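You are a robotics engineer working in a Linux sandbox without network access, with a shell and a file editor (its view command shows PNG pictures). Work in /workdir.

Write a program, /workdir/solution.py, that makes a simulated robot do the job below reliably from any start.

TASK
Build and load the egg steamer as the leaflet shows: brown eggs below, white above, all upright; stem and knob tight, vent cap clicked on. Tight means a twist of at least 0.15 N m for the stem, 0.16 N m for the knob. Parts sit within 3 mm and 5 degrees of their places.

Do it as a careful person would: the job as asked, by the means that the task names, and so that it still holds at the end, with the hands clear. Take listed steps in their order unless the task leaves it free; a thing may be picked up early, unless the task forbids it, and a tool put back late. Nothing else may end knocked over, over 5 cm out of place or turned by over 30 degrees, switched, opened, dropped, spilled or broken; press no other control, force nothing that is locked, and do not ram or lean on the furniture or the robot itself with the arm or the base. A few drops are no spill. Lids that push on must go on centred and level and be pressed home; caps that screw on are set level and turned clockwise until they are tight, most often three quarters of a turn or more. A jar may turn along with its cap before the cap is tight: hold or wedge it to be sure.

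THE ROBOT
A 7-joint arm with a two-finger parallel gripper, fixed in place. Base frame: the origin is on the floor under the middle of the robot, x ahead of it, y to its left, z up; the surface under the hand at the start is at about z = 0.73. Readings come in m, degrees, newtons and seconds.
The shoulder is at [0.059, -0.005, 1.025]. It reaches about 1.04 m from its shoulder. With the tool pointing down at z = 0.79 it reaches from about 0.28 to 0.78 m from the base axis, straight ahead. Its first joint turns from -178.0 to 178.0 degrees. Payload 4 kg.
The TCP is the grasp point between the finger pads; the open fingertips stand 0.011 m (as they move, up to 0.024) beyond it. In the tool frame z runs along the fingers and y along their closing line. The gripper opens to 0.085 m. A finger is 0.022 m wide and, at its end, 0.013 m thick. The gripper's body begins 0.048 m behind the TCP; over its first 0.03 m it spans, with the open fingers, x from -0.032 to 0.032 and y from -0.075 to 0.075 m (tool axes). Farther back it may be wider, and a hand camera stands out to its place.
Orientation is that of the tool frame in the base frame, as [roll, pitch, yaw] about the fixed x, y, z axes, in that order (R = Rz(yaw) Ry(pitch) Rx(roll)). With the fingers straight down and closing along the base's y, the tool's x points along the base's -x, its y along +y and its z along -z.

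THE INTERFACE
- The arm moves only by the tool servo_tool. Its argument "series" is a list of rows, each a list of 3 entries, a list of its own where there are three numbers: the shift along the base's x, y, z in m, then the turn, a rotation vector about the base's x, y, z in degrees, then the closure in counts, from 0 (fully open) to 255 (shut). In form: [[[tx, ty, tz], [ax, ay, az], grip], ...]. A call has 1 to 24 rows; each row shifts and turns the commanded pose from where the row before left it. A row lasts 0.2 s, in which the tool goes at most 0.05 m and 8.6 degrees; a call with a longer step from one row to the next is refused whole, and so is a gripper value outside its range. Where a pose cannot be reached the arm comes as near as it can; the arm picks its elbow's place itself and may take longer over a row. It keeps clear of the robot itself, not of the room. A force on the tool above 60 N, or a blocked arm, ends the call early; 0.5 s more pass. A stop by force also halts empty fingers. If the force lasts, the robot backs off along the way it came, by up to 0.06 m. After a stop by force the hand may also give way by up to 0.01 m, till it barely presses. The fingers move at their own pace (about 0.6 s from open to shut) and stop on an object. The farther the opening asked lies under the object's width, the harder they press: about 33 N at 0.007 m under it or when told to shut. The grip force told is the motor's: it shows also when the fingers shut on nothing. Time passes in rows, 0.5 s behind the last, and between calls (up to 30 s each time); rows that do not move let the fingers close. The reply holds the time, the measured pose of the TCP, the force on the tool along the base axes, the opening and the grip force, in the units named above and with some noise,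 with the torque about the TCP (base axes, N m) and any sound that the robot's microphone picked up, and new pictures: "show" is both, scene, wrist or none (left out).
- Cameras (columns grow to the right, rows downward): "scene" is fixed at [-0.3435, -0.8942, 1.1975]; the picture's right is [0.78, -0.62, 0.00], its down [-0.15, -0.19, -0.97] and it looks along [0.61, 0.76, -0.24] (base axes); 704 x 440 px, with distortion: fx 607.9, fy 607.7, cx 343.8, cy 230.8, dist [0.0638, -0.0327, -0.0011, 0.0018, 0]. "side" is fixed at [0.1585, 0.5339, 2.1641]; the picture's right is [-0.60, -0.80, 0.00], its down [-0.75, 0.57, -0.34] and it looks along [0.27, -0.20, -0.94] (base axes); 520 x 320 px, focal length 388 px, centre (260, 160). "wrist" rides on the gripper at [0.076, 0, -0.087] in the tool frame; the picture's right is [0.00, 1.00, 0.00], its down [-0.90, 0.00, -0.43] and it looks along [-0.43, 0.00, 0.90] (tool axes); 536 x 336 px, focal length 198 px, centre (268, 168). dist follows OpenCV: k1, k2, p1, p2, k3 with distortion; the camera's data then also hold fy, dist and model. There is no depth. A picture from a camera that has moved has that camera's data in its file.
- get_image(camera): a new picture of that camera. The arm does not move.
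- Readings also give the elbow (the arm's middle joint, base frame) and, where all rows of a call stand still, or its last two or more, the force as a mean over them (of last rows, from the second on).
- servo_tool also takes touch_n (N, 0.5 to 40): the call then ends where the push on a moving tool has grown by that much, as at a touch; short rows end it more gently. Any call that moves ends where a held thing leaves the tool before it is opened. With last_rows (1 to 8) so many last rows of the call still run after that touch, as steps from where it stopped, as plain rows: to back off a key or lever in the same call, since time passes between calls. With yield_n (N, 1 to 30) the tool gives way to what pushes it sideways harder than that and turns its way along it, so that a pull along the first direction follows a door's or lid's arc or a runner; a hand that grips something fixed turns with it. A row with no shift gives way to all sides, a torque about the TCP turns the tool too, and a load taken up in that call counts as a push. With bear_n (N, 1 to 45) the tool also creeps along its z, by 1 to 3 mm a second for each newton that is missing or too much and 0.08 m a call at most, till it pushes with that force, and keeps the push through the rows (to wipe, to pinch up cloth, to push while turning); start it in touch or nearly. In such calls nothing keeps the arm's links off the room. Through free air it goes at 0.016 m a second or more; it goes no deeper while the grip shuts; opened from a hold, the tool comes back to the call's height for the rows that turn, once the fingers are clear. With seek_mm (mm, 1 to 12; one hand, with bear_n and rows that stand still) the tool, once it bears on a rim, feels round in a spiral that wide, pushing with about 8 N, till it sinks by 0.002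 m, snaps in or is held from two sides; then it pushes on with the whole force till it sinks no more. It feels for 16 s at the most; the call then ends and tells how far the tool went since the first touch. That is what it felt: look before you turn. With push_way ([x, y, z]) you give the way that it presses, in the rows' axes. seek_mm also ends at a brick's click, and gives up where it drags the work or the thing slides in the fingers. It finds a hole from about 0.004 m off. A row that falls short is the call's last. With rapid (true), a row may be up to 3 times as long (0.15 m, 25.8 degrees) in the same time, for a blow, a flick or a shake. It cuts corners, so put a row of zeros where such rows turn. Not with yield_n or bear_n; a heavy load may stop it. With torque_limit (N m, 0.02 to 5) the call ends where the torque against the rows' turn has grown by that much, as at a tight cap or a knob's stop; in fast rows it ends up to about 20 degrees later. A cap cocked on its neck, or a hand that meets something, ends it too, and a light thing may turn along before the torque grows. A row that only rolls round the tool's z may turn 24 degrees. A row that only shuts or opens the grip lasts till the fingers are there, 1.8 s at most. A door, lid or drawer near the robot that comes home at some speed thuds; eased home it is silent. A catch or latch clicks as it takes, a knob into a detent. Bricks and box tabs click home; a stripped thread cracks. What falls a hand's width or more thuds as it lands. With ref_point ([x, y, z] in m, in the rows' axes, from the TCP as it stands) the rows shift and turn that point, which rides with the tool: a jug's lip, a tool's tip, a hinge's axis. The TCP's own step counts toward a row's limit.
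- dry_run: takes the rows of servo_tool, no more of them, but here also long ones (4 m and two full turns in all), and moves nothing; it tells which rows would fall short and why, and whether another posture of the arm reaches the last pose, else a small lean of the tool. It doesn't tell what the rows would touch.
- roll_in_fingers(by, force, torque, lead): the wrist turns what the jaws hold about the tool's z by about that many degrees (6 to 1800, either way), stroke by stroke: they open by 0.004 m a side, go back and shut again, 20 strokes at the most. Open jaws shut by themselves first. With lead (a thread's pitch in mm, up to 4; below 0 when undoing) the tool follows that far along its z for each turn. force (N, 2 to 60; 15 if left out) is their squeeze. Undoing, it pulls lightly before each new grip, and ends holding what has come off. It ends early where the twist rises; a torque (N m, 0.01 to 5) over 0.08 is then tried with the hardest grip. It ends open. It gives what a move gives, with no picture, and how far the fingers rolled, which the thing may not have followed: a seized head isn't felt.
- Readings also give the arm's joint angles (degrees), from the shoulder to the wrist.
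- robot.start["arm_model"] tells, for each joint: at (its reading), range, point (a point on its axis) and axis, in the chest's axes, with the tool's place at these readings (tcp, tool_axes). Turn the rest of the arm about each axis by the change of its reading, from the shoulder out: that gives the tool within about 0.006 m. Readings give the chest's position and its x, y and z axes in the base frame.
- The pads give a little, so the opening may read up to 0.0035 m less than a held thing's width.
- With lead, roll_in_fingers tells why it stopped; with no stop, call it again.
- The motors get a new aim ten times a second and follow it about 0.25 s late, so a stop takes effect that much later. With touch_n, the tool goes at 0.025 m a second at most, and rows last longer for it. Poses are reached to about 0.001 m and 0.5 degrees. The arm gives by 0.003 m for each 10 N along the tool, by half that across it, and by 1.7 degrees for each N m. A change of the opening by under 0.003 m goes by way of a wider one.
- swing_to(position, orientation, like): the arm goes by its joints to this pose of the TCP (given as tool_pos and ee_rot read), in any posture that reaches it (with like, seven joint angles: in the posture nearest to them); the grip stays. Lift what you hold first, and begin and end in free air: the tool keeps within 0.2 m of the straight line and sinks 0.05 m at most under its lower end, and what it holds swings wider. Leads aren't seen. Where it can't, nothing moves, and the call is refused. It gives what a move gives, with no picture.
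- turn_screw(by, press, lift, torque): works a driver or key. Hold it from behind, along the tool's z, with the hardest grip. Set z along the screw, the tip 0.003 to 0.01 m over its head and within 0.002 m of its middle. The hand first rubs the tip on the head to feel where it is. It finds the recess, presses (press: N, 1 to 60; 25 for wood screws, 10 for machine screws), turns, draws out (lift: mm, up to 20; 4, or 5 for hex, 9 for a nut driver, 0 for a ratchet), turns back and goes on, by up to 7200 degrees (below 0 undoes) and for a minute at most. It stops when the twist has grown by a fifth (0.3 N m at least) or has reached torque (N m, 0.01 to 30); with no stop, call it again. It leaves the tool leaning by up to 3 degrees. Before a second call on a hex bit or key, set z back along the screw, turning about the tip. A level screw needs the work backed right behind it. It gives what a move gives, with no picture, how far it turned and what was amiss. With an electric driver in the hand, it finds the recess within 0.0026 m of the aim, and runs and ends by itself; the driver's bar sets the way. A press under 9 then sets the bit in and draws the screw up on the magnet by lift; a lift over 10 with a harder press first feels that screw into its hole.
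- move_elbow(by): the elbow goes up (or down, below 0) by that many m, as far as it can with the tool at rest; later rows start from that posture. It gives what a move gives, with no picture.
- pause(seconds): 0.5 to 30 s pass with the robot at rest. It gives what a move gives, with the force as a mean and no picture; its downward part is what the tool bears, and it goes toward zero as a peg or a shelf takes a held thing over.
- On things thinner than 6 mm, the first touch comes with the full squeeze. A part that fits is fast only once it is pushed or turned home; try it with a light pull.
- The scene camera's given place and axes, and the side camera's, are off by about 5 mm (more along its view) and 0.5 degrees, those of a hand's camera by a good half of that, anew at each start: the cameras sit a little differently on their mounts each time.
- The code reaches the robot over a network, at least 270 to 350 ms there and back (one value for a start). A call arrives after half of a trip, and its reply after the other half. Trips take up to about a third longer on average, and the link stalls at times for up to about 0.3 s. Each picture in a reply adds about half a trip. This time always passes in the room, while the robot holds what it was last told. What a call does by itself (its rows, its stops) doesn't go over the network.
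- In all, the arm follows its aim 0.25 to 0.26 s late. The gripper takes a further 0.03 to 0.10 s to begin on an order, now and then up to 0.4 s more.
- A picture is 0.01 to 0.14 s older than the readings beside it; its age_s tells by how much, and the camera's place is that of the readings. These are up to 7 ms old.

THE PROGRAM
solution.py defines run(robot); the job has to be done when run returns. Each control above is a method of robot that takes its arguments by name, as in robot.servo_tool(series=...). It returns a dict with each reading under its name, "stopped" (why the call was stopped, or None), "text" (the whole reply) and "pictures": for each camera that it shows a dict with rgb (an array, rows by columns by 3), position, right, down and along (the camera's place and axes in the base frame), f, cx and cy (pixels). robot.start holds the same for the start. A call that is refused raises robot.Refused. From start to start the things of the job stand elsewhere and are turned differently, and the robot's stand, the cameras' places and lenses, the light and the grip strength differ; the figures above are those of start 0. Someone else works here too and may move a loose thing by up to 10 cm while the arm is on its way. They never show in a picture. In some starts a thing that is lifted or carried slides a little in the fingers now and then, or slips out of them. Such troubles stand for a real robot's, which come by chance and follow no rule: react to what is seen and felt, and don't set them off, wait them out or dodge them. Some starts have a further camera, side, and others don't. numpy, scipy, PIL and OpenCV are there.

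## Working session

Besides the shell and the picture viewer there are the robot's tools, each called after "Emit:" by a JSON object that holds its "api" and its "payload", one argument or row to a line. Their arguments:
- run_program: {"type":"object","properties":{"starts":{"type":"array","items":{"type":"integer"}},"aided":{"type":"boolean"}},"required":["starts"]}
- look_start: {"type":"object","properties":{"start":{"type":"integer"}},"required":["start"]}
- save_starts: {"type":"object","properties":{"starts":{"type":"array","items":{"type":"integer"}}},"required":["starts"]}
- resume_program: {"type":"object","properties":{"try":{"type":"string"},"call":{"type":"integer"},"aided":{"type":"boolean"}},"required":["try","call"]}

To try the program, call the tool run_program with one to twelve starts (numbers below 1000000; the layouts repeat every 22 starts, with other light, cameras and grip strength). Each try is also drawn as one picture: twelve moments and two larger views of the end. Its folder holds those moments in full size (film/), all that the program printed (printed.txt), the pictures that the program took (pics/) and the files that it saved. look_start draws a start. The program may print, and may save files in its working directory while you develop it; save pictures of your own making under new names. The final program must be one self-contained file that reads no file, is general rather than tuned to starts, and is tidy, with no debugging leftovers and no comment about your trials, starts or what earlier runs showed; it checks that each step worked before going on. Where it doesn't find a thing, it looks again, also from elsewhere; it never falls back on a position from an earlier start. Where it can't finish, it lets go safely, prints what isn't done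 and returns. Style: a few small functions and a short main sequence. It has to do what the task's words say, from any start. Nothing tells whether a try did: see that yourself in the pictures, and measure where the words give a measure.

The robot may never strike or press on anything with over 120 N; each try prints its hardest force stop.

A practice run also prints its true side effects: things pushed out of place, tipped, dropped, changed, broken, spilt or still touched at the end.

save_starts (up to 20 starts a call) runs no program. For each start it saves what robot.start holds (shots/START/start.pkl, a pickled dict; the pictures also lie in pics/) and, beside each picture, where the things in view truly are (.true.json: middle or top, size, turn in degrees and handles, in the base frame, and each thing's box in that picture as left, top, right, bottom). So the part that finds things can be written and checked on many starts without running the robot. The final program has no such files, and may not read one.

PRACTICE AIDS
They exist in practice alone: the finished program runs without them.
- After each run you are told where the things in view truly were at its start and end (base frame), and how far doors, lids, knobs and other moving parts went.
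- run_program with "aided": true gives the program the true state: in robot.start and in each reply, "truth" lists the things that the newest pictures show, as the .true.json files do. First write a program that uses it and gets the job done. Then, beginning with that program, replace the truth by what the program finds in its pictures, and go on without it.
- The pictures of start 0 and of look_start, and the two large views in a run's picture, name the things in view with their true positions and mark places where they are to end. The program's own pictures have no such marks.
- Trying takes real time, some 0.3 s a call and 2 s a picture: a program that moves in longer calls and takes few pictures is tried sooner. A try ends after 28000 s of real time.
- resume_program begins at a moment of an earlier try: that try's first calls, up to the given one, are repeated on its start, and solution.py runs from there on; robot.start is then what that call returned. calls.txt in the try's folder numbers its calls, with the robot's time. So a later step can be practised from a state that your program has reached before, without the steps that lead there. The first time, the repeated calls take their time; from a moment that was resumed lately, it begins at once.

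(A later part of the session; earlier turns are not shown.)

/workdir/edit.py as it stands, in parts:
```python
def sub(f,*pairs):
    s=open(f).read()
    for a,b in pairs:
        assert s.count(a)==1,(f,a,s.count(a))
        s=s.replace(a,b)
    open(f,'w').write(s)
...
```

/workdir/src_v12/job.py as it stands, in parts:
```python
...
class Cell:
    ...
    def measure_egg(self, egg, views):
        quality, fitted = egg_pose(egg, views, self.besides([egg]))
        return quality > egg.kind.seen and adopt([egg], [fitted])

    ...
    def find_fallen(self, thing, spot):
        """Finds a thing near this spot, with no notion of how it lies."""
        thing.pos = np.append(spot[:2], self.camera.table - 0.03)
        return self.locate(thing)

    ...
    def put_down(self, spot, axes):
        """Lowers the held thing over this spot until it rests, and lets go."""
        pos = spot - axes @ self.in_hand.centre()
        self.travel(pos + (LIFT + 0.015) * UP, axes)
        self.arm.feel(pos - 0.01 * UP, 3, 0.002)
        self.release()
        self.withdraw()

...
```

```bash
cd /workdir && head -c 29000 src/job.py
```

```text
# ---------------------------------------------------------------- handling

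CEILING = 0.185   # over the table: nothing that stands on it reaches this high
HOLDER = 0.02     # the height of the egg holder
EGG_TOP = 0.065   # the height of an egg in it
LIFT = 0.06       # the upright part of every approach
SLANT = 55        # degrees between the fingers and a part up to which it can be stood on its foot
SPARE = 0.016     # how much wider than a thing the fingers open


def limit(cost):
    """Leaves small costs as they are and makes those over 1 prohibitive."""
    return cost + 100 * max(cost - 1, 0)


def adopt(things, measured):
    for thing, new in zip(things, measured):
        thing.pos, thing.axes = new.pos, new.axes
    return True


class Cell:
    """The arm, what it holds and what is known of the table."""

    def __init__(self, robot):
        self.arm, self.camera = Arm(robot), Camera()
        self.things, self.built, self.overview = [], [], []
        self.held = self.in_hand = self.source = None
        self.bumps = []   # the closing lines with which the fingers have just met something

    def loose(self, kind):
        return [thing for thing in self.things if thing.kind is kind and thing not in self.built]

    def besides(self, things):
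        return [other for other in self.things if other not in things and other is not self.held]

    def base(self):
        """The uppermost large part of the steamer."""
        return [thing for thing in self.built if thing.kind in LARGE][-1]

    def stack(self):
        return Thing(STACK, self.base().pos, np.eye(3))

    def in_steamer(self, thing):
        return np.linalg.norm((thing.pos - self.base().pos)[:2]) < 0.1

    def group(self, thing):
        """The thing and those that move with it."""
        return [thing] + [other for other in self.built if other is not thing and thing in self.built]

    def note_hold(self, thing):
        self.in_hand = Thing(thing.kind, (thing.pos - self.arm.pos) @ self.arm.axes, self.arm.axes.T @ thing.axes)

    def carried(self):
        """The held thing where the hand now has it."""
        arm, thing = self.arm, self.held
        if arm.reply["finger_force"] < 3:
            raise Trouble(f"the {thing.kind.name} has left the fingers")
        thing.pos, thing.axes = arm.pos + arm.axes @ self.in_hand.pos, arm.axes @ self.in_hand.axes
        return thing

    def picture(self):
        arm = self.arm
        picture = arm.robot.get_image(camera="wrist")["pictures"]["wrist"]
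        return View(picture, self.camera, [arm.pos + piece @ arm.axes.T for piece in finger_pieces(arm.width)])

    # ---- free travel

    def cruise(self, load=None):
        """The height of the TCP at which the hand and its load, or the load to come, clear everything."""
        floor = max([self.camera.table] + [thing.pos[2] for thing in self.besides([]) if thing.kind is DOME])
        load = load or self.held
        return floor + CEILING + (load.kind.grip[1] + 0.04 if load else 0.025)

    def raised(self, pos, axes, load=None):
        """The place at cruising height behind the tool."""
        return pos + axes[:, 2] * min((self.cruise(load) - pos[2]) / axes[2, 2], 0)

    def travel(self, pos, axes):
        """Up, across and down along the tool's axis to a pose in free air."""
        arm = self.arm
        start, end = (self.raised(arm.pos, arm.axes), arm.axes), (self.raised(pos, axes), axes)
        arm.move(route((arm.pos, arm.axes), start) + route(start, end))
        if arm.astray(end[0]):
            arm.swing(*end)
        arm.go(pos, axes)

    def carry_egg(self, pos, axes):
        """Takes the held egg to a pose in free air, no higher than the things in its way require."""
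        arm, things = self.arm, self.besides([]) + [self.stack()]
        body = np.vstack([hand_points(self.held.kind.grip[0] + SPARE), self.in_hand.place(EGG[::7])])
        poses, heights = route((arm.pos, arm.axes), (pos, axes)), []
        for place, way in poses:
            points = place + body @ way.T
            lift = max(self.camera.table + EGG_TOP + 0.02 - points[:, 2].min(), 0)
            while any(thing.gap(points + lift * UP).min() < 0.02 for thing in things):
                lift += 0.005
            heights.append(place[2] + lift)
        rows = np.arange(len(poses))
        heights = (heights - 0.012 * np.maximum(abs(rows[:, None] - rows) - 1, 0)).max(1)   # climb in good time
        poses = [(np.append(place[:2], height), way) for (place, way), height in zip(poses, heights)]
        arm.move(route((arm.pos, arm.axes), poses[0]) + poses[1:])
        if arm.astray(poses[-1][0]):
            self.travel(pos, axes)
        arm.go(pos, axes)

    def withdraw(self):
        self.arm.go(self.arm.pos + LIFT * UP, within=0.02)

    def look(self, target, heading, side):
        """A picture with the target to one side, the camera turned by `heading` from outward."""
        height, poses = max(self.cruise(), target[2] + 0.12), []
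        for tilt in range(0, 45, 10):
            axes = hand_axes(azimuth(target) + heading, tilt, azimuth(target))
            ray, pos = axes @ [-0.1, side, 1.0], target - axes @ CAMERA
            poses.append((pos + ray * (height - pos[2]) / ray[2], axes, tilt / 200))
        pos, axes, _ = min(poses, key=lambda pose: strain(*pose[:2]) + pose[2])
        self.travel(pos, axes)
        return self.picture().past([self.carried()] if self.held else [])

    # ---- finding things

    def find(self, kind, views, known, least, middle=(0.2, 0.0), extent=0.9):
        """Loose things of this kind besides the known ones: on the table or, for eggs, on the upper rack."""
        heights, found = [self.camera.table + (0.026 if kind in EGGS else 0)], []
        if kind in EGGS:
            heights += [seats(rack)[0][2] for rack in self.built if rack.kind is RACK][1:]
        for height in heights:
            model = Thing(kind, np.append(middle, height), np.eye(3))
            found += [things[0] for things in search([model], views, known + found, extent, least)]
        return found

    def missing(self):
        """The kinds of the things that are not yet known, once for each such thing."""
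        known = [thing.kind for thing in self.things]
        return [kind for kind in LARGE + SMALL for _ in range(kind.count - known.count(kind))]

    def stock_up(self, views):
        for kind in dict.fromkeys(self.missing()):
            self.things += self.find(kind, views, self.besides([]), kind.seen)[:self.missing().count(kind)]

    def hunt(self):
        """Looks over the work area, from one place after another, until every thing is known."""
        angles = [azimuth(thing.pos) for thing in self.things] or [-45.0, 45.0]
        angles, self.overview = np.linspace(min(angles) - 5, max(angles) + 5, 5), []
        for radius, height, tilt in ((0.5, 0.35, 25), (0.42, 0.26, 8), (0.64, 0.33, 25)):
            angles = angles[::-1]
            for angle in angles:
                self.travel(radius * level(angle) + [*SHOULDER[:2], self.camera.table + height], hand_axes(angle, tilt))
                self.overview.append(self.picture())
            self.stock_up(self.overview)
            if not self.missing():
                return
        raise Trouble("not found: " + ", ".join(kind.name for kind in self.missing()))

    def survey(self):
        """Finds the table's colour and height, the camera's true mount and all the parts."""
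        arm, camera, views, self.things = self.arm, self.camera, [], []
        arm.go(np.append(arm.pos[:2], max(arm.pos[2], 1.06)))
        for angle in np.arange(75.0, -76.0, -30.0):
            arm.swing(0.45 * level(angle) + [*SHOULDER[:2], 1.15], hand_axes(angle, 27))
            views.append(self.picture())
        racks = self.find(RACK, views, [], RACK.seen / 2)
        if not racks:
            raise Trouble("no rack in sight")
        rack = min(racks[:2], key=lambda thing: np.hypot(*thing.pos[:2]))
        views += [self.look(rack.pos, *place) for place in ((-90, -0.4), (-90, 0.4), (0, 0), (90, -0.4), (90, 0.4))]
        quality, (rack,) = fit([rack], views, [0.01, 0.01, 0.01, 0, 0, 5], (), (8, 5, 3, 2, 1.5, 1.5), camera)
        if quality < 0.7:
            raise Trouble("the camera could not be checked against a rack")
        around = [sample(view.rgb, view.project(rack.place(lathe((0.1, 0))))) for view in views[-5:]]
        camera.table, camera.table_colour = rack.pos[2], np.median(np.vstack(around), 0)
        for view in views:
            view.sort_colours()
        self.stock_up(views)
        self.hunt()
        self.overview += views
        self.built = self.loose(PAN)

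    def measure(self, things, views, loose, lenience=1.0):
        """Fits the things, as one body, near where they were; tells whether they were seen there."""
        quality, fitted = fit(things, views, loose, self.besides(things))
        return quality > lenience * min(thing.kind.seen for thing in things) and adopt(things, fitted)

    def measure_egg(self, egg, views):
        quality, fitted = egg_pose(egg, views, self.besides([egg]))
        return quality > egg.kind.seen and adopt([egg], [fitted])

    def refit(self, things, views):
        """Fits the first of the things by itself, the pan from several turns, and moves the others along."""
        first, loose = things[0], [0.001, 0.001, 0, 0, 0, 3]
        fits = [fit(moved([first], 0, spin(turn * UP)), views, loose, self.besides([first]))
                for turn in ((0, -5, 5, -10, 10) if first.kind is PAN else (0,))]
        quality, (best,) = max(fits, key=lambda result: result[0])
        if quality > 0.65 * first.kind.seen:
            adopt(things, moved(things, best.pos - first.pos, best.axes @ first.axes.T))

    def update(self, thing, views):
        """Finds the thing where it was or else nearby; tells whether it was seen."""
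        group = self.group(thing)
        stubby = thing.kind in (KNOB, CAP) and thing not in self.built   # much the same standing as lying
        if self.measure(group, views, looseness(thing.kind), 1.3 if stubby else 1.0):
            return True
        known, least = self.besides(group), min(part.kind.seen for part in group)
        if thing in self.built:
            found = search(group, views, known, 0.15, least)
        else:
            found = [[other] for other in self.find(thing.kind, views, known, least, thing.pos[:2], 0.15)]
        return bool(found) and adopt(group, found[0])

    def locate(self, thing):
        """Finds the thing and its neighbours anew from close by; returns the views."""
        sides, views = (0.9, -0.9) if self.held and self.held.kind in (RACK, DOME) else (0.4, -0.4), []
        for heading in (0, 70, -70):
            views += [self.look(thing.centre(), heading, side) for side in sides]
            if self.update(thing, views):
                for other in self.besides(self.built + [thing]):
                    if other.gap(thing.pos) < 0.15 and all(view.shows(other) for view in views):
                        self.update(other, views)
                return views
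        if thing not in self.built:
            self.things.remove(thing)
        raise Trouble(f"the {thing.kind.name} is not to be seen")

    def tell_ends(self, thing):
        """Looks at a lying part from both ends to learn which of them is its foot."""
        heading = wrap(bearing(thing.axes[:, 2]) + 90 - azimuth(thing.pos), 180)
        views = [self.look(thing.centre(), heading, side) for side in (0.8, -0.8)]
        self.update(thing, views)
        adopt([thing], [min(thing, upended(thing), key=lambda way: contrast(way, views))])
        return views

    def find_fallen(self, thing, spot):
        """Finds a thing near this spot, with no notion of how it lies."""
        thing.pos = np.append(spot[:2], self.camera.table - 0.03)
        return self.locate(thing)

    def clearing(self, thing):
        """The spot within easy reach that has the most bare table round it, the thing itself apart."""
        self.hunt()
        spots = np.append(SHOULDER[:2], self.camera.table) + np.vstack(
            [radius * level(np.arange(-120.0, 120.0, 3.0)) for radius in np.arange(0.4, 0.59, 0.03)])
        around = spots[:, None] + lathe(*[(radius, 0) for radius in np.arange(0.02, 0.2, 0.02)])
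        part, seen = share(self.overview, "flat", around)
        bare = (part * seen > 0.9) | (thing.gap(around) < 0.01)
        bare &= np.all([other.gap(around + 0.01 * UP) > 0.01 for other in self.besides([thing])], 0)
        return spots[np.argmin((~bare / np.linalg.norm(around - spots[:, None], axis=2) ** 2).sum(1))]

    def confirm(self, thing, views):
        """A last look before the hand goes down: at how the held thing sits, and whether this one has stayed."""
        view, group, before = self.picture(), self.group(thing), thing.pos
        if self.held:
            self.check_hold(view)
            view = view.past([self.carried()])
        seen = self.measure(group, [view], looseness(thing.kind, 0.002, 1), 0.75)
        if not seen or np.linalg.norm(thing.pos - before) > 0.004:
            raise Trouble(f"the {thing.kind.name} is not where it was")
        self.measure(group, views + [view], looseness(thing.kind, 0.003, 4))
        if thing.kind in LARGE and len(group) > 1:
            self.measure([thing], views + [view], looseness(thing.kind, 0.001, 1), 0.65)

    def check_hold(self, view):
        """Measures how the thing now sits between the fingers, in which it may have slid or, an egg, turned."""
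        arm, best = self.arm, 0.4
        thing = seen = self.carried()
        loose, reaches = [0.002, 0.0005, 0.002, 2, 3, 1], (12, 8, 5, 3, 2, 1.5)
        for slide in box((0, 0.007, -0.007), (0,), (0, 0.007, -0.007, 0.014)):
            guess = moved([thing], arm.axes @ slide, np.eye(3))
            quality, (fitted,) = fit(guess, [view], loose, reaches=reaches, frame=arm.axes)
            if quality > best:
                best, seen = quality + 0.1, believed(fitted, thing.axes[:, 2], 5)
            best = max(best, 0.5)
        if thing.kind in EGGS or np.linalg.norm(view.project(seen.centre()) - view.project(thing.centre())) > 3:
            self.note_hold(seen)

    # ---- picking and placing

    def awkward(self, load, pos, axes, obstacles):
        """The cost of a low pose: the arm's strain on the way up from it and how near the hand comes to things."""
        hand = pos + hand_points(breadth(load, self.arm.axes if self.held else axes) + SPARE) @ axes.T
        gap = min([thing.gap(hand).min() for thing in obstacles] + [1.0])
        reach = max(strain(p, axes) for p in (pos, pos + LIFT * UP, self.raised(pos + LIFT * UP, axes, load)))
        return limit(reach) + limit(max(0.016 - gap, 0) ** 2 / 0.012**2)

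    def obstacles(self, thing, pos):
        """What the hand must keep clear of with the thing at `pos`; what lies right under that does not count."""
        return [other for other in self.besides([thing]) if other.gap(pos) < 0.2
                and (other.kind in EGGS or np.linalg.norm((other.pos - pos)[:2]) > 0.01)]

    def clutter(self, thing, pos, axes, views):
        """The cost of a grasp for those of the hand's lowest points that no view shows to lie in free air."""
        width, floor = breadth(thing, axes), thing.kind.grip[2]
        hand = pos + hand_points(width + SPARE) @ axes.T
        cost = 5 * blocked(views, "low", hand[np.argsort(hand[:, 2])[:200]])
        if thing.pos[2] + floor < self.camera.table + HOLDER:
            tips = pos + footprint(width + SPARE) @ axes.T
            cost += 15 * (blocked(views, "flat", tips) - blocked(views, "low", tips))
        return cost

    def plan_grasp(self, thing, views, steepest=40, overturned=False):
        """The way of the hand that suits the arm, the neighbours and whatever else is seen to stand there."""
        axis, outside, plans = thing.axes[:, 2] * (-1 if overturned else 1), not self.in_steamer(thing), []
        obstacles = self.obstacles(thing, thing.pos) + ([self.stack()] if outside else [])
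        for heading in bearing(axis) + np.arange(0.0, 360.0, 10.0):
            for tilt in range(-steepest, steepest + 1, 10):
                axes = hand_axes(heading, tilt)
                pos = grasp_point(thing, axes)
                slant = between(axes[:, 2], -axis)
                cost = (tilt / 60) ** 2 + (slant / 60) ** 2
                cost += min(40 * (axes[:, 1] @ axis) ** 2, 3 if outside and thing.kind in EGGS else 40)
                cost += 10 * (slant > SLANT and thing.kind not in EGGS)
                cost += 2 * sum(abs(axes[:, 1] @ line) > 0.85 for line in self.bumps)
                plans.append((cost + self.awkward(thing, pos, axes, obstacles), pos, axes))
        if outside:
            plans = [(cost + self.clutter(thing, pos, axes, self.overview + views), pos, axes)
                     for cost, pos, axes in sorted(plans, key=lambda plan: plan[0])[:80]]
        cost, _, axes = min(plans, key=lambda plan: plan[0])
        if cost > 40:
            raise Trouble(f"there is no room to take the {thing.kind.name}")
        return axes

    def reach(self, thing, axes, views):
        """Brings the open fingers round the thing; less deep where they keep meeting something."""
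        arm = self.arm
        arm.fingers(breadth(thing, axes) + SPARE)
        self.travel(grasp_point(thing, axes) + LIFT * UP, axes)
        self.confirm(thing, views)
        pos = grasp_point(thing, arm.axes) + 0.006 * (len(self.bumps) > 1) * UP
        touched = arm.feel(pos + 0.003 * UP, 5)
        if not touched:
            arm.settle(pos)
        if touched or arm.force() > 2.5:
            self.bumps.append(arm.axes[:, 1])
            raise Trouble(f"the hand met something at the {thing.kind.name}")
        self.bumps = []

    def clasp(self, thing, squeeze=0.008):
        arm, width = self.arm, breadth(thing, self.arm.axes)
        arm.fingers(width - (0.0045 if thing.kind in EGGS else squeeze))
        if arm.reply["finger_force"] < 5 or abs(arm.width - width) > 0.004:
            raise Trouble(f"the fingers did not get the {thing.kind.name}")

    def take(self, thing, axes, views):
        arm = self.arm
        self.reach(thing, axes, views)
        self.clasp(thing)
        self.held, self.source = thing, (thing.centre(), arm.axes)
        self.note_hold(believed(thing, UP, 5 if self.in_steamer(thing) else 8))
        self.in_hand.pos -= self.in_hand.place(thing.kind.grip[1] * UP) * [0, 1, 0]
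        arm.go(arm.pos + LIFT * UP)

    def fetch(self, kind):
        """Takes a loose thing of this kind into the hand, unless one is there already."""
        if self.held:
            return self.carried()
        if not self.loose(kind):
            self.hunt()
        thing = min(self.loose(kind), key=lambda thing: np.hypot(*thing.pos[:2]) - (thing.tilt() > 15))
        views = self.locate(thing)
        for dome in self.loose(DOME):
            if dome is not thing and dome.gap(thing.pos) < 0.2:   # too tall to show in the views of its neighbours
                self.locate(dome)
        if kind in EGGS:
            self.measure_egg(thing, views)
        elif thing.tilt() > 45 or on_head(thing, views):
            views = self.stand_up(thing)
        axes = self.plan_grasp(thing, views, 60 if kind in EGGS and np.hypot(*thing.pos[:2]) > 0.93 else 40)
        if breadth(thing, axes) > kind.grip[0] + 0.0015:
            views = self.lay_open(thing)
            axes = self.plan_grasp(thing, views)
        self.take(thing, axes, views)
        return self.carried()

    def lay_open(self, egg):
        """Brings an egg that is too hemmed in to be held by its sides to a clear spot; returns views of it there."""
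        spot, views = self.clearing(egg), self.locate(egg)
        self.take(egg, self.plan_grasp(egg, views), views)
        _, axes, _ = self.plan_place([spot + 0.022 * UP], np.arange(0.0, 360.0, 15.0), (0.0,))
        self.put_down(spot, axes)
        return self.find_fallen(egg, spot)

    def stand_up(self, thing):
        """Brings a fallen part to a clear spot and there, by quarter turns, onto its foot; returns views of it."""
        spot, views = self.clearing(thing), self.locate(thing)
        for steepest in [10] + [40] * 6:
            overturned = on_head(thing, views)
            if thing.tilt() > 45:
                views += self.tell_ends(thing)
            elif not overturned:
                return views
            self.take(thing, self.plan_grasp(thing, views, steepest, overturned), views)
            if overturned:
                self.in_hand = upended(self.in_hand)
            self.put_down(spot, self.plan_tip(spot))
            views = self.find_fallen(thing, spot)
        raise Trouble(f"the {thing.kind.name} does not stay on its foot")

    def plan_tip(self, spot):
        """The way of the hand that rests the held part here as near upright as can be, and ready for the next turn."""
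        arm, thing = self.arm, self.carried()
        leans = [spin(angle * arm.axes[:, 1]) for angle in range(-100, 101)]
        leans = [lean for lean in leans if -0.65 < lean[2] @ arm.axes[:, 0] < 0.8 and lean[2] @ arm.axes[:, 2] < 0]
        tilts = between(np.array(leans) @ thing.axes[:, 2], UP)
        best, obstacles, plans = np.argmin(tilts + 5 * abs(wrap(tilts, 90))), self.obstacles(thing, spot), []
        for yaw in range(0, 360, 15):
            turn = spin(yaw * UP) @ leans[best]
            ways = [turn @ arm.axes] + [hand_axes(bearing(-turn @ thing.axes[:, 2]) + off, 40) for off in (-10, 0, 10)]
            now, *then = (self.awkward(thing, spot + 0.025 * UP, axes, obstacles) for axes in ways)
            plans.append((now + np.minimum(then, 2).sum() * (45 < tilts[best] < 135), ways[0]))
        cost, axes = min(plans, key=lambda plan: plan[0])
        if cost > 40:
            raise Trouble(f"there is no room to turn the {thing.kind.name}")
        return axes

    def upright(self, yaw, part=1.0):
        """Axes of the hand that stand the held thing upright, or a part of the way, and turn it to `yaw`."""
        thing = self.carried()
        lean = spin(part * turn_onto(thing.axes[:, 2], UP))
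        return spin((yaw - bearing((lean @ thing.axes)[:, 0])) * UP) @ lean @ self.arm.axes

    def plan_place(self, seats, yaws, parts=(1.0,)):
        """The best of the seats for the held thing, the way of the hand there and how much of its tilt that undoes."""
        thing, plans = self.carried(), []
        for index, seat in enumerate(seats):
            obstacles = self.obstacles(thing, seat)
            for part in parts:
                for yaw in yaws:
                    axes, left = self.upright(yaw, part), (1 - part) * thing.tilt()
                    cost = (left > 0) + left / 20 + max(between(axes[:, 2], -UP) - 43, 0)
                    cost += np.linalg.norm(turn_of(axes @ self.arm.axes.T)) / 1000
                    if thing.kind is WHITE:   # it is hard to see against the floor
                        cost += 0.5 * max(axes[:, 0] @ level(azimuth(seat)), 0)
                    cost += self.awkward(thing, seat - axes @ self.in_hand.pos, axes, obstacles)
                    plans.append((cost, index, axes, part))
        cost, *plan = min(plans, key=lambda plan: plan[0], default=[np.inf])
        if cost > 40:
            raise Trouble(f"there is no room to set the {thing.kind.name} down")
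        return plan

    def release(self):
        self.arm.fingers(breadth(self.carried(), self.arm.axes) + SPARE)
        self.held = None

    def recover(self):
        """Gets the hand clear after a step has failed, and looks for what has fallen from it."""
        arm, fallen = self.arm, None
        if self.held and arm.reply["finger_force"] < 3:
            fallen, self.held = self.held, None
        if not self.held:
            arm.fingers(min(arm.width + 0.01, 0.085))
        if arm.pos[2] < self.cruise() - 0.02:
            self.withdraw()
        if fallen:
            self.find_fallen(fallen, arm.pos)

    def put_down(self, spot, axes):
        """Lowers the held thing over this spot until it rests, and lets go."""
        pos = spot - axes @ self.in_hand.centre()
        self.travel(pos + (LIFT + 0.015) * UP, axes)
        self.arm.feel(pos - 0.01 * UP, 3, 0.002)
        self.release()
        self.withdraw()

    def stand_clear(self):
        """Leaves the hand empty and above everything."""
        if self.held:
            self.put_down(*self.source)
        self.recover()
        self.arm.go(self.raised(self.arm.pos, self.arm.axes), within=0.03)


# ---------------------------------------------------------------- the steps of the leaflet

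def skew(cell, rack):
    """How far the rack is turned from having its holes toward the pan's handles as the leaflet shows."""
    return wrap(bearing(rack.axes[:, 0]) - bearing(cell.built[0].axes[:, 0]), RACK.period)


def misturn(cell, rack):
    """The turn that lines the rack up with the pan, allowing for how far tightening will drag it along."""
    drag = 1.4 if any(thing.kind is STEM for thing in cell.built) else 0.4
    return drag - skew(cell, rack)


def set_on(cell, kind, top, seat):
    """Lowers a part over the steamer's middle from the height `top` to the height `seat` over its base part."""
    arm, base, pan = cell.arm, cell.base(), cell.built[0]
    views = cell.locate(base)
    thing = cell.fetch(kind)
    yaws = bearing(pan.axes[:, 0]) + np.arange(0.0, 360.0, kind.period or 15)
    _, axes, _ = cell.plan_place([base.place(seat * UP)], yaws)
    spot = base.place((top + 0.03) * UP) - axes @ cell.in_hand.pos
    if kind in (RACK, DOME):
        spot = cell.raised(spot, axes)
        beside = [spot + side * (spot[2] + 0.09 - base.pos[2]) * axes[:, 1] for side in (0.7, -0.7)]
        spot = min(beside, key=lambda pos: limit(strain(pos, axes)) + np.linalg.norm(pos - arm.pos))
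    cell.travel(spot, axes)
    cell.confirm(base, views)
    axes = cell.upright(bearing(cell.carried().axes[:, 0]) + (misturn(cell, thing) if kind is RACK else 0))
    if kind in (RACK, DOME):
        arm.go(np.append((base.pos - axes @ cell.in_hand.pos)[:2], spot[2]), axes)
    arm.go(base.place((top + 0.006) * UP) - axes @ cell.in_hand.pos, axes)
    arm.settle(base.place((top + 0.003) * UP), cell.in_hand.pos)
    lower(cell, base.pos[2] + seat)
    cell.release()
    thing.axes = spin(bearing(thing.axes[:, 0]) * UP)
    cell.built.append(thing)
    try:
        verify(cell, base, seat, 0.005)
    except Trouble:
        cell.built.remove(thing)
        raise


def lower(cell, height):
    """Lowers the held part and pushes it lightly down to this height; where it is caught, feels round for its seat."""
    arm = cell.arm

    def above():
        return cell.carried().pos[2] - height

    for allowed, push in ((0, {}), (0.002, {}), (0.0025, dict(seek_mm=3)), (0.0035, None)):
        if not arm.feel(arm.pos - (above() + 0.012) * UP, 3, 0.0015):
            break
        if 0 < allowed < abs(above()):
            cell.check_hold(cell.picture())
        if abs(above()) < allowed:
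            return
        if push is not None:
            arm.stay(3, bear_n=8, push_way=[0, 0, -1], **push)
            arm.move([(arm.pos + 0.003 * UP, arm.axes)])
    caught_by_thread = cell.held.kind in (STEM, KNOB) and arm.feel(arm.pos + 0.012 * UP, 2.5, 0.0006)
    if not (caught_by_thread and arm.feel(arm.pos - 0.02 * UP, 3, 0.001)):
        raise Trouble(f"the {cell.held.kind.name} did not come to rest in its place")


def inspect(cell):
    """Measures the steamer from all round; returns the views."""
    base = cell.base()
    views = [cell.look(base.centre(), heading, side) for heading in (-60, 60) for side in (0.5, -0.5)]
    if not cell.update(base, views):
        raise Trouble("the steamer is not to be seen")
    split = cell.built.index(base)
    for things in (cell.built[:split], cell.built[split:]):
        cell.refit(things, views)
    return views


def verify(cell, base, height, within):
    """Withdraws the hand and checks that the part set on last is seen at this height over `base`."""
    part = cell.built[-1]
    part.pos = base.place(height * UP)
    cell.withdraw()
    seen = cell.measure([part], inspect(cell), looseness(part.kind, 0.002, 3), 0.65)
    if not seen or abs(part.pos[2] - base.pos[2] - height) > within:
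        raise Trouble(f"the {part.kind.name} is not in its place")


def align(cell):
    """Turns the rack that was set on last until it is in line with the pan."""
    arm, rack = cell.arm, cell.base()
    for allowed in (1.0, 1.0, 1.3, 1.6, 2.0):
        views = inspect(cell)
        turn = misturn(cell, rack)
        if abs(turn) < allowed:
            return
        cell.reach(rack, hand_axes(azimuth(rack.pos)), views)
        cell.clasp(rack)
        arm.go(arm.pos, spin(turn * UP) @ arm.axes)
        rack.axes = spin(turn * UP) @ rack.axes
        ar
```

```bash
cd /workdir && tail -c +29001 src/job.py
```

```text
m.fingers(RACK.grip[0] + SPARE)
        cell.withdraw()
    raise Trouble("the rack does not stay in line with the pan")


def centre(cell):
    """Shifts the dome until it stands in the middle of the pan."""
    arm, pan, dome = cell.arm, cell.built[0], cell.base()
    for allowed in (0.0018, 0.0018, 0.002, 0.0022, 0.0025):
        views = inspect(cell)
        if np.linalg.norm((dome.pos - pan.pos)[:2]) < allowed:
            return
        cell.reach(dome, hand_axes(azimuth(dome.pos)), views)
        cell.clasp(dome)
        arm.settle(np.append(pan.pos[:2], arm.pos[2] + 0.004))
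        arm.feel(arm.pos - 0.015 * UP, 3, 0.001)
        arm.fingers(DOME.grip[0] + SPARE)
        cell.withdraw()
    raise Trouble("the dome does not stay in the middle of the pan")


def tighten(cell, torque):
    """Runs the part that was set on last down its thread, then twists it tight while pressing the pan down."""
    arm, part = cell.arm, cell.built[-1]
    cell.reach(part, hand_axes(azimuth(part.pos)), cell.locate(cell.base()))
    for _ in range(5):
        if arm.read(arm.robot.roll_in_fingers(by=1800, force=15, torque=0.08, lead=1.25)):
            cell.clasp(part, 0.012)
            arm.stay(3, bear_n=9)
            twist = [(arm.pos, spin(-angle * UP) @ arm.axes) for angle in range(1, 25)]
            stopped = arm.follow(twist, torque_limit=torque)
            arm.fingers(part.kind.grip[0] + SPARE)
            if stopped and "torque" in stopped:
                break
            torque = max(torque - 0.02, 0.19)
    else:
        raise Trouble(f"the {part.kind.name} did not get tight")
    verify(cell, cell.base(), 0.022, 0.003)
    if abs(skew(cell, cell.base())) > 5:
        raise Trouble("the rack has turned out of line with the pan")


def seats(rack):
    return [rack.place(hole + 0.0138 * UP) for hole in HOLES]


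def seat_egg(cell, kind):
    """Sets an egg into a free hole of the upper rack so far, as upright as the hand can."""
    arm, rack = cell.arm, cell.base()
    views = cell.locate(rack)
    egg = cell.fetch(kind)
    free = [k for k, seat in enumerate(seats(rack)) if all(other.gap(seat) > 0.01 for other in cell.besides([]))]
    parts = (1.0, 0.9, 0.8, 0.7, 0.6, 0.5, 0.4, 0.2, 0.0) if egg.tilt() > 15 else (1.0,)
    index, axes, part = cell.plan_place([seats(rack)[k] for k in free], np.arange(0.0, 360.0, 15.0), parts)
    cell.carry_egg(seats(rack)[free[index]] + LIFT * UP - axes @ cell.in_hand.pos, axes)
    cell.confirm(rack, views)
    if part == 1.0:
        axes = cell.upright(bearing(cell.carried().axes[:, 0]))
    lean = axes @ cell.in_hand.axes[:, 2]
    seat = seats(rack)[free[index]] + 0.0046 * lean[2] * lean * [1, 1, 0]
    arm.go(seat + 0.02 * UP - axes @ cell.in_hand.pos, axes)
    if not arm.feel(seat + 0.005 * UP - arm.axes @ cell.in_hand.pos, 3, 0.002):
        arm.settle(seat + 0.003 * UP, cell.in_hand.pos)
    if not arm.feel(arm.pos - 0.012 * UP, 2, 0.0006) or np.linalg.norm(cell.carried().pos - seat) > 0.007:
        cell.check_hold(cell.picture())
        raise Trouble(f"the {kind.name} did not come to rest in its hole")
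    arm.stay(10, bear_n=6, push_way=[0, 0, -1], yield_n=1)   # the hole centres the egg
    cell.release()
    if part == 1.0:
        cell.built.append(egg)
    cell.withdraw()


def load_eggs(cell, kind):
    """Fills the upper rack so far with eggs, and sets those anew that do not stand upright in their holes."""
    def eggs():
        return [thing for thing in cell.built if thing.kind is kind]

    for allowed in (4.5, 4.5, 4.5, 5.0, 5.5, 6.0):
        for _ in range(8):
            if len(eggs()) < kind.count:
                attempt(cell, seat_egg, kind)
        views = inspect(cell)
        for egg in eggs():
            seen = cell.measure_egg(egg, views)
            offset = min(np.linalg.norm(egg.pos - seat) for seat in seats(cell.base()))
            if not seen or egg.tilt() > allowed or offset > 0.003:
                cell.built.remove(egg)
        if len(eggs()) == kind.count:
            return
    raise Trouble(f"the {kind.name}s do not all stand upright")


def press_cap(cell):
    """Presses the cap home with the shut fingertips; if it is not heard to snap, tries it with a light pull."""
    arm, cap = cell.arm, cell.built[-1]
    axes, top = hand_axes(azimuth(cap.pos)), cap.place((0.015 + fingertip(0.0)) * UP)
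    cell.travel(top + 0.03 * UP, axes)
    arm.fingers(0.0)
    arm.settle(top + 0.004 * UP)
    if not arm.feel(top - 0.022 * UP, 18, 0.0012) or abs(arm.pos[2] - top[2]) > 0.005:
        raise Trouble("the vent cap is not on the dome")
    cell.withdraw()
    if "snap" not in arm.heard:
        cell.reach(cap, axes, [])
        cell.clasp(cap)
        start, before = arm.pos, arm.force()
        arm.feel(start + 0.003 * UP, 8, 0.0005)
        pull = before - arm.force()
        arm.feel(start - 0.002 * UP, 5, 0.0005)
        arm.fingers(CAP.grip[0] + SPARE)
        cell.withdraw()
        if pull < 1.2:
            raise Trouble("the vent cap has not clicked on")


STEPS = [
    ("finding the parts", Cell.survey),
    ("lower rack", set_on, RACK, 0.054, 0.02),
    ("lining up the lower rack", align),
    ("stem", set_on, STEM, 0.034, 0.026),
    ("tightening the stem", tighten, 0.24),
    ("brown eggs", load_eggs, BROWN),
    ("upper rack", set_on, RACK, 0.1, 0.067),
    ("lining up the upper rack", align),
    ("knob", set_on, KNOB, 0.033, 0.029),
    ("tightening the knob", tighten, 0.21),
    ("white eggs", load_eggs, WHITE),
    ("dome", set_on, DOME, 0.049, -0.065),
    ("centring the dome", centre),
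    ("vent cap", set_on, CAP, 0.16, 0.1535),
    ("pressing the vent cap home", press_cap),
    ("checking the dome", centre),
]


def attempt(cell, step, *details):
    """Does a step; where it fails, gets the hand clear and tries again."""
    for failures in range(6):
        try:
            if failures:
                cell.recover()
            return step(cell, *details)
        except (Trouble, cell.arm.robot.Refused) as trouble:
            print(f"Setback: {trouble}")
    raise Defeat


def run(robot):
    cell, todo = Cell(robot), list(STEPS)
    with suppress(Defeat):
        while todo:
            attempt(cell, *todo[0][1:])
            todo.pop(0)
    if todo:
        print("Not done:", ", ".join(step[0] for step in todo))
    with suppress(Defeat):
        attempt(cell, Cell.stand_clear)
```

```bash
cd /workdir && cat > e_tmp.py <<'EOF'
from edit import sub
sub("src/job.py", ("""        self.put_down(spot, axes)
        return self.find_fallen(egg, spot)
""", """        self.put_down(spot, axes)
        views = self.find_fallen(egg, spot)
        self.measure_egg(egg, views)
        return views
"""))
EOF
python3 e_tmp.py && ./build.sh final && rm -rf src_v12 && cp -r src src_v12 && cp solution.py solution_v12.py && tail -25 solution.py && grep -n -i -E "debug|truth|open\(|pickle|trial|start [0-9]" solution.py
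```

```text
1309 solution.py
]


def attempt(cell, step, *details):
    """Does a step; where it fails, gets the hand clear and tries again."""
    for failures in range(6):
        try:
            if failures:
                cell.recover()
            return step(cell, *details)
        except (Trouble, cell.arm.robot.Refused) as trouble:
            print(f"Setback: {trouble}")
    raise Defeat


def run(robot):
    cell, todo = Cell(robot), list(STEPS)
    with suppress(Defeat):
        while todo:
            attempt(cell, *todo[0][1:])
            todo.pop(0)
    if todo:
        print("Not done:", ", ".join(step[0] for step in todo))
    with suppress(Defeat):
        attempt(cell, Cell.stand_clear)
948:            views = self.lay_open(thing)
953:    def lay_open(self, egg):
```

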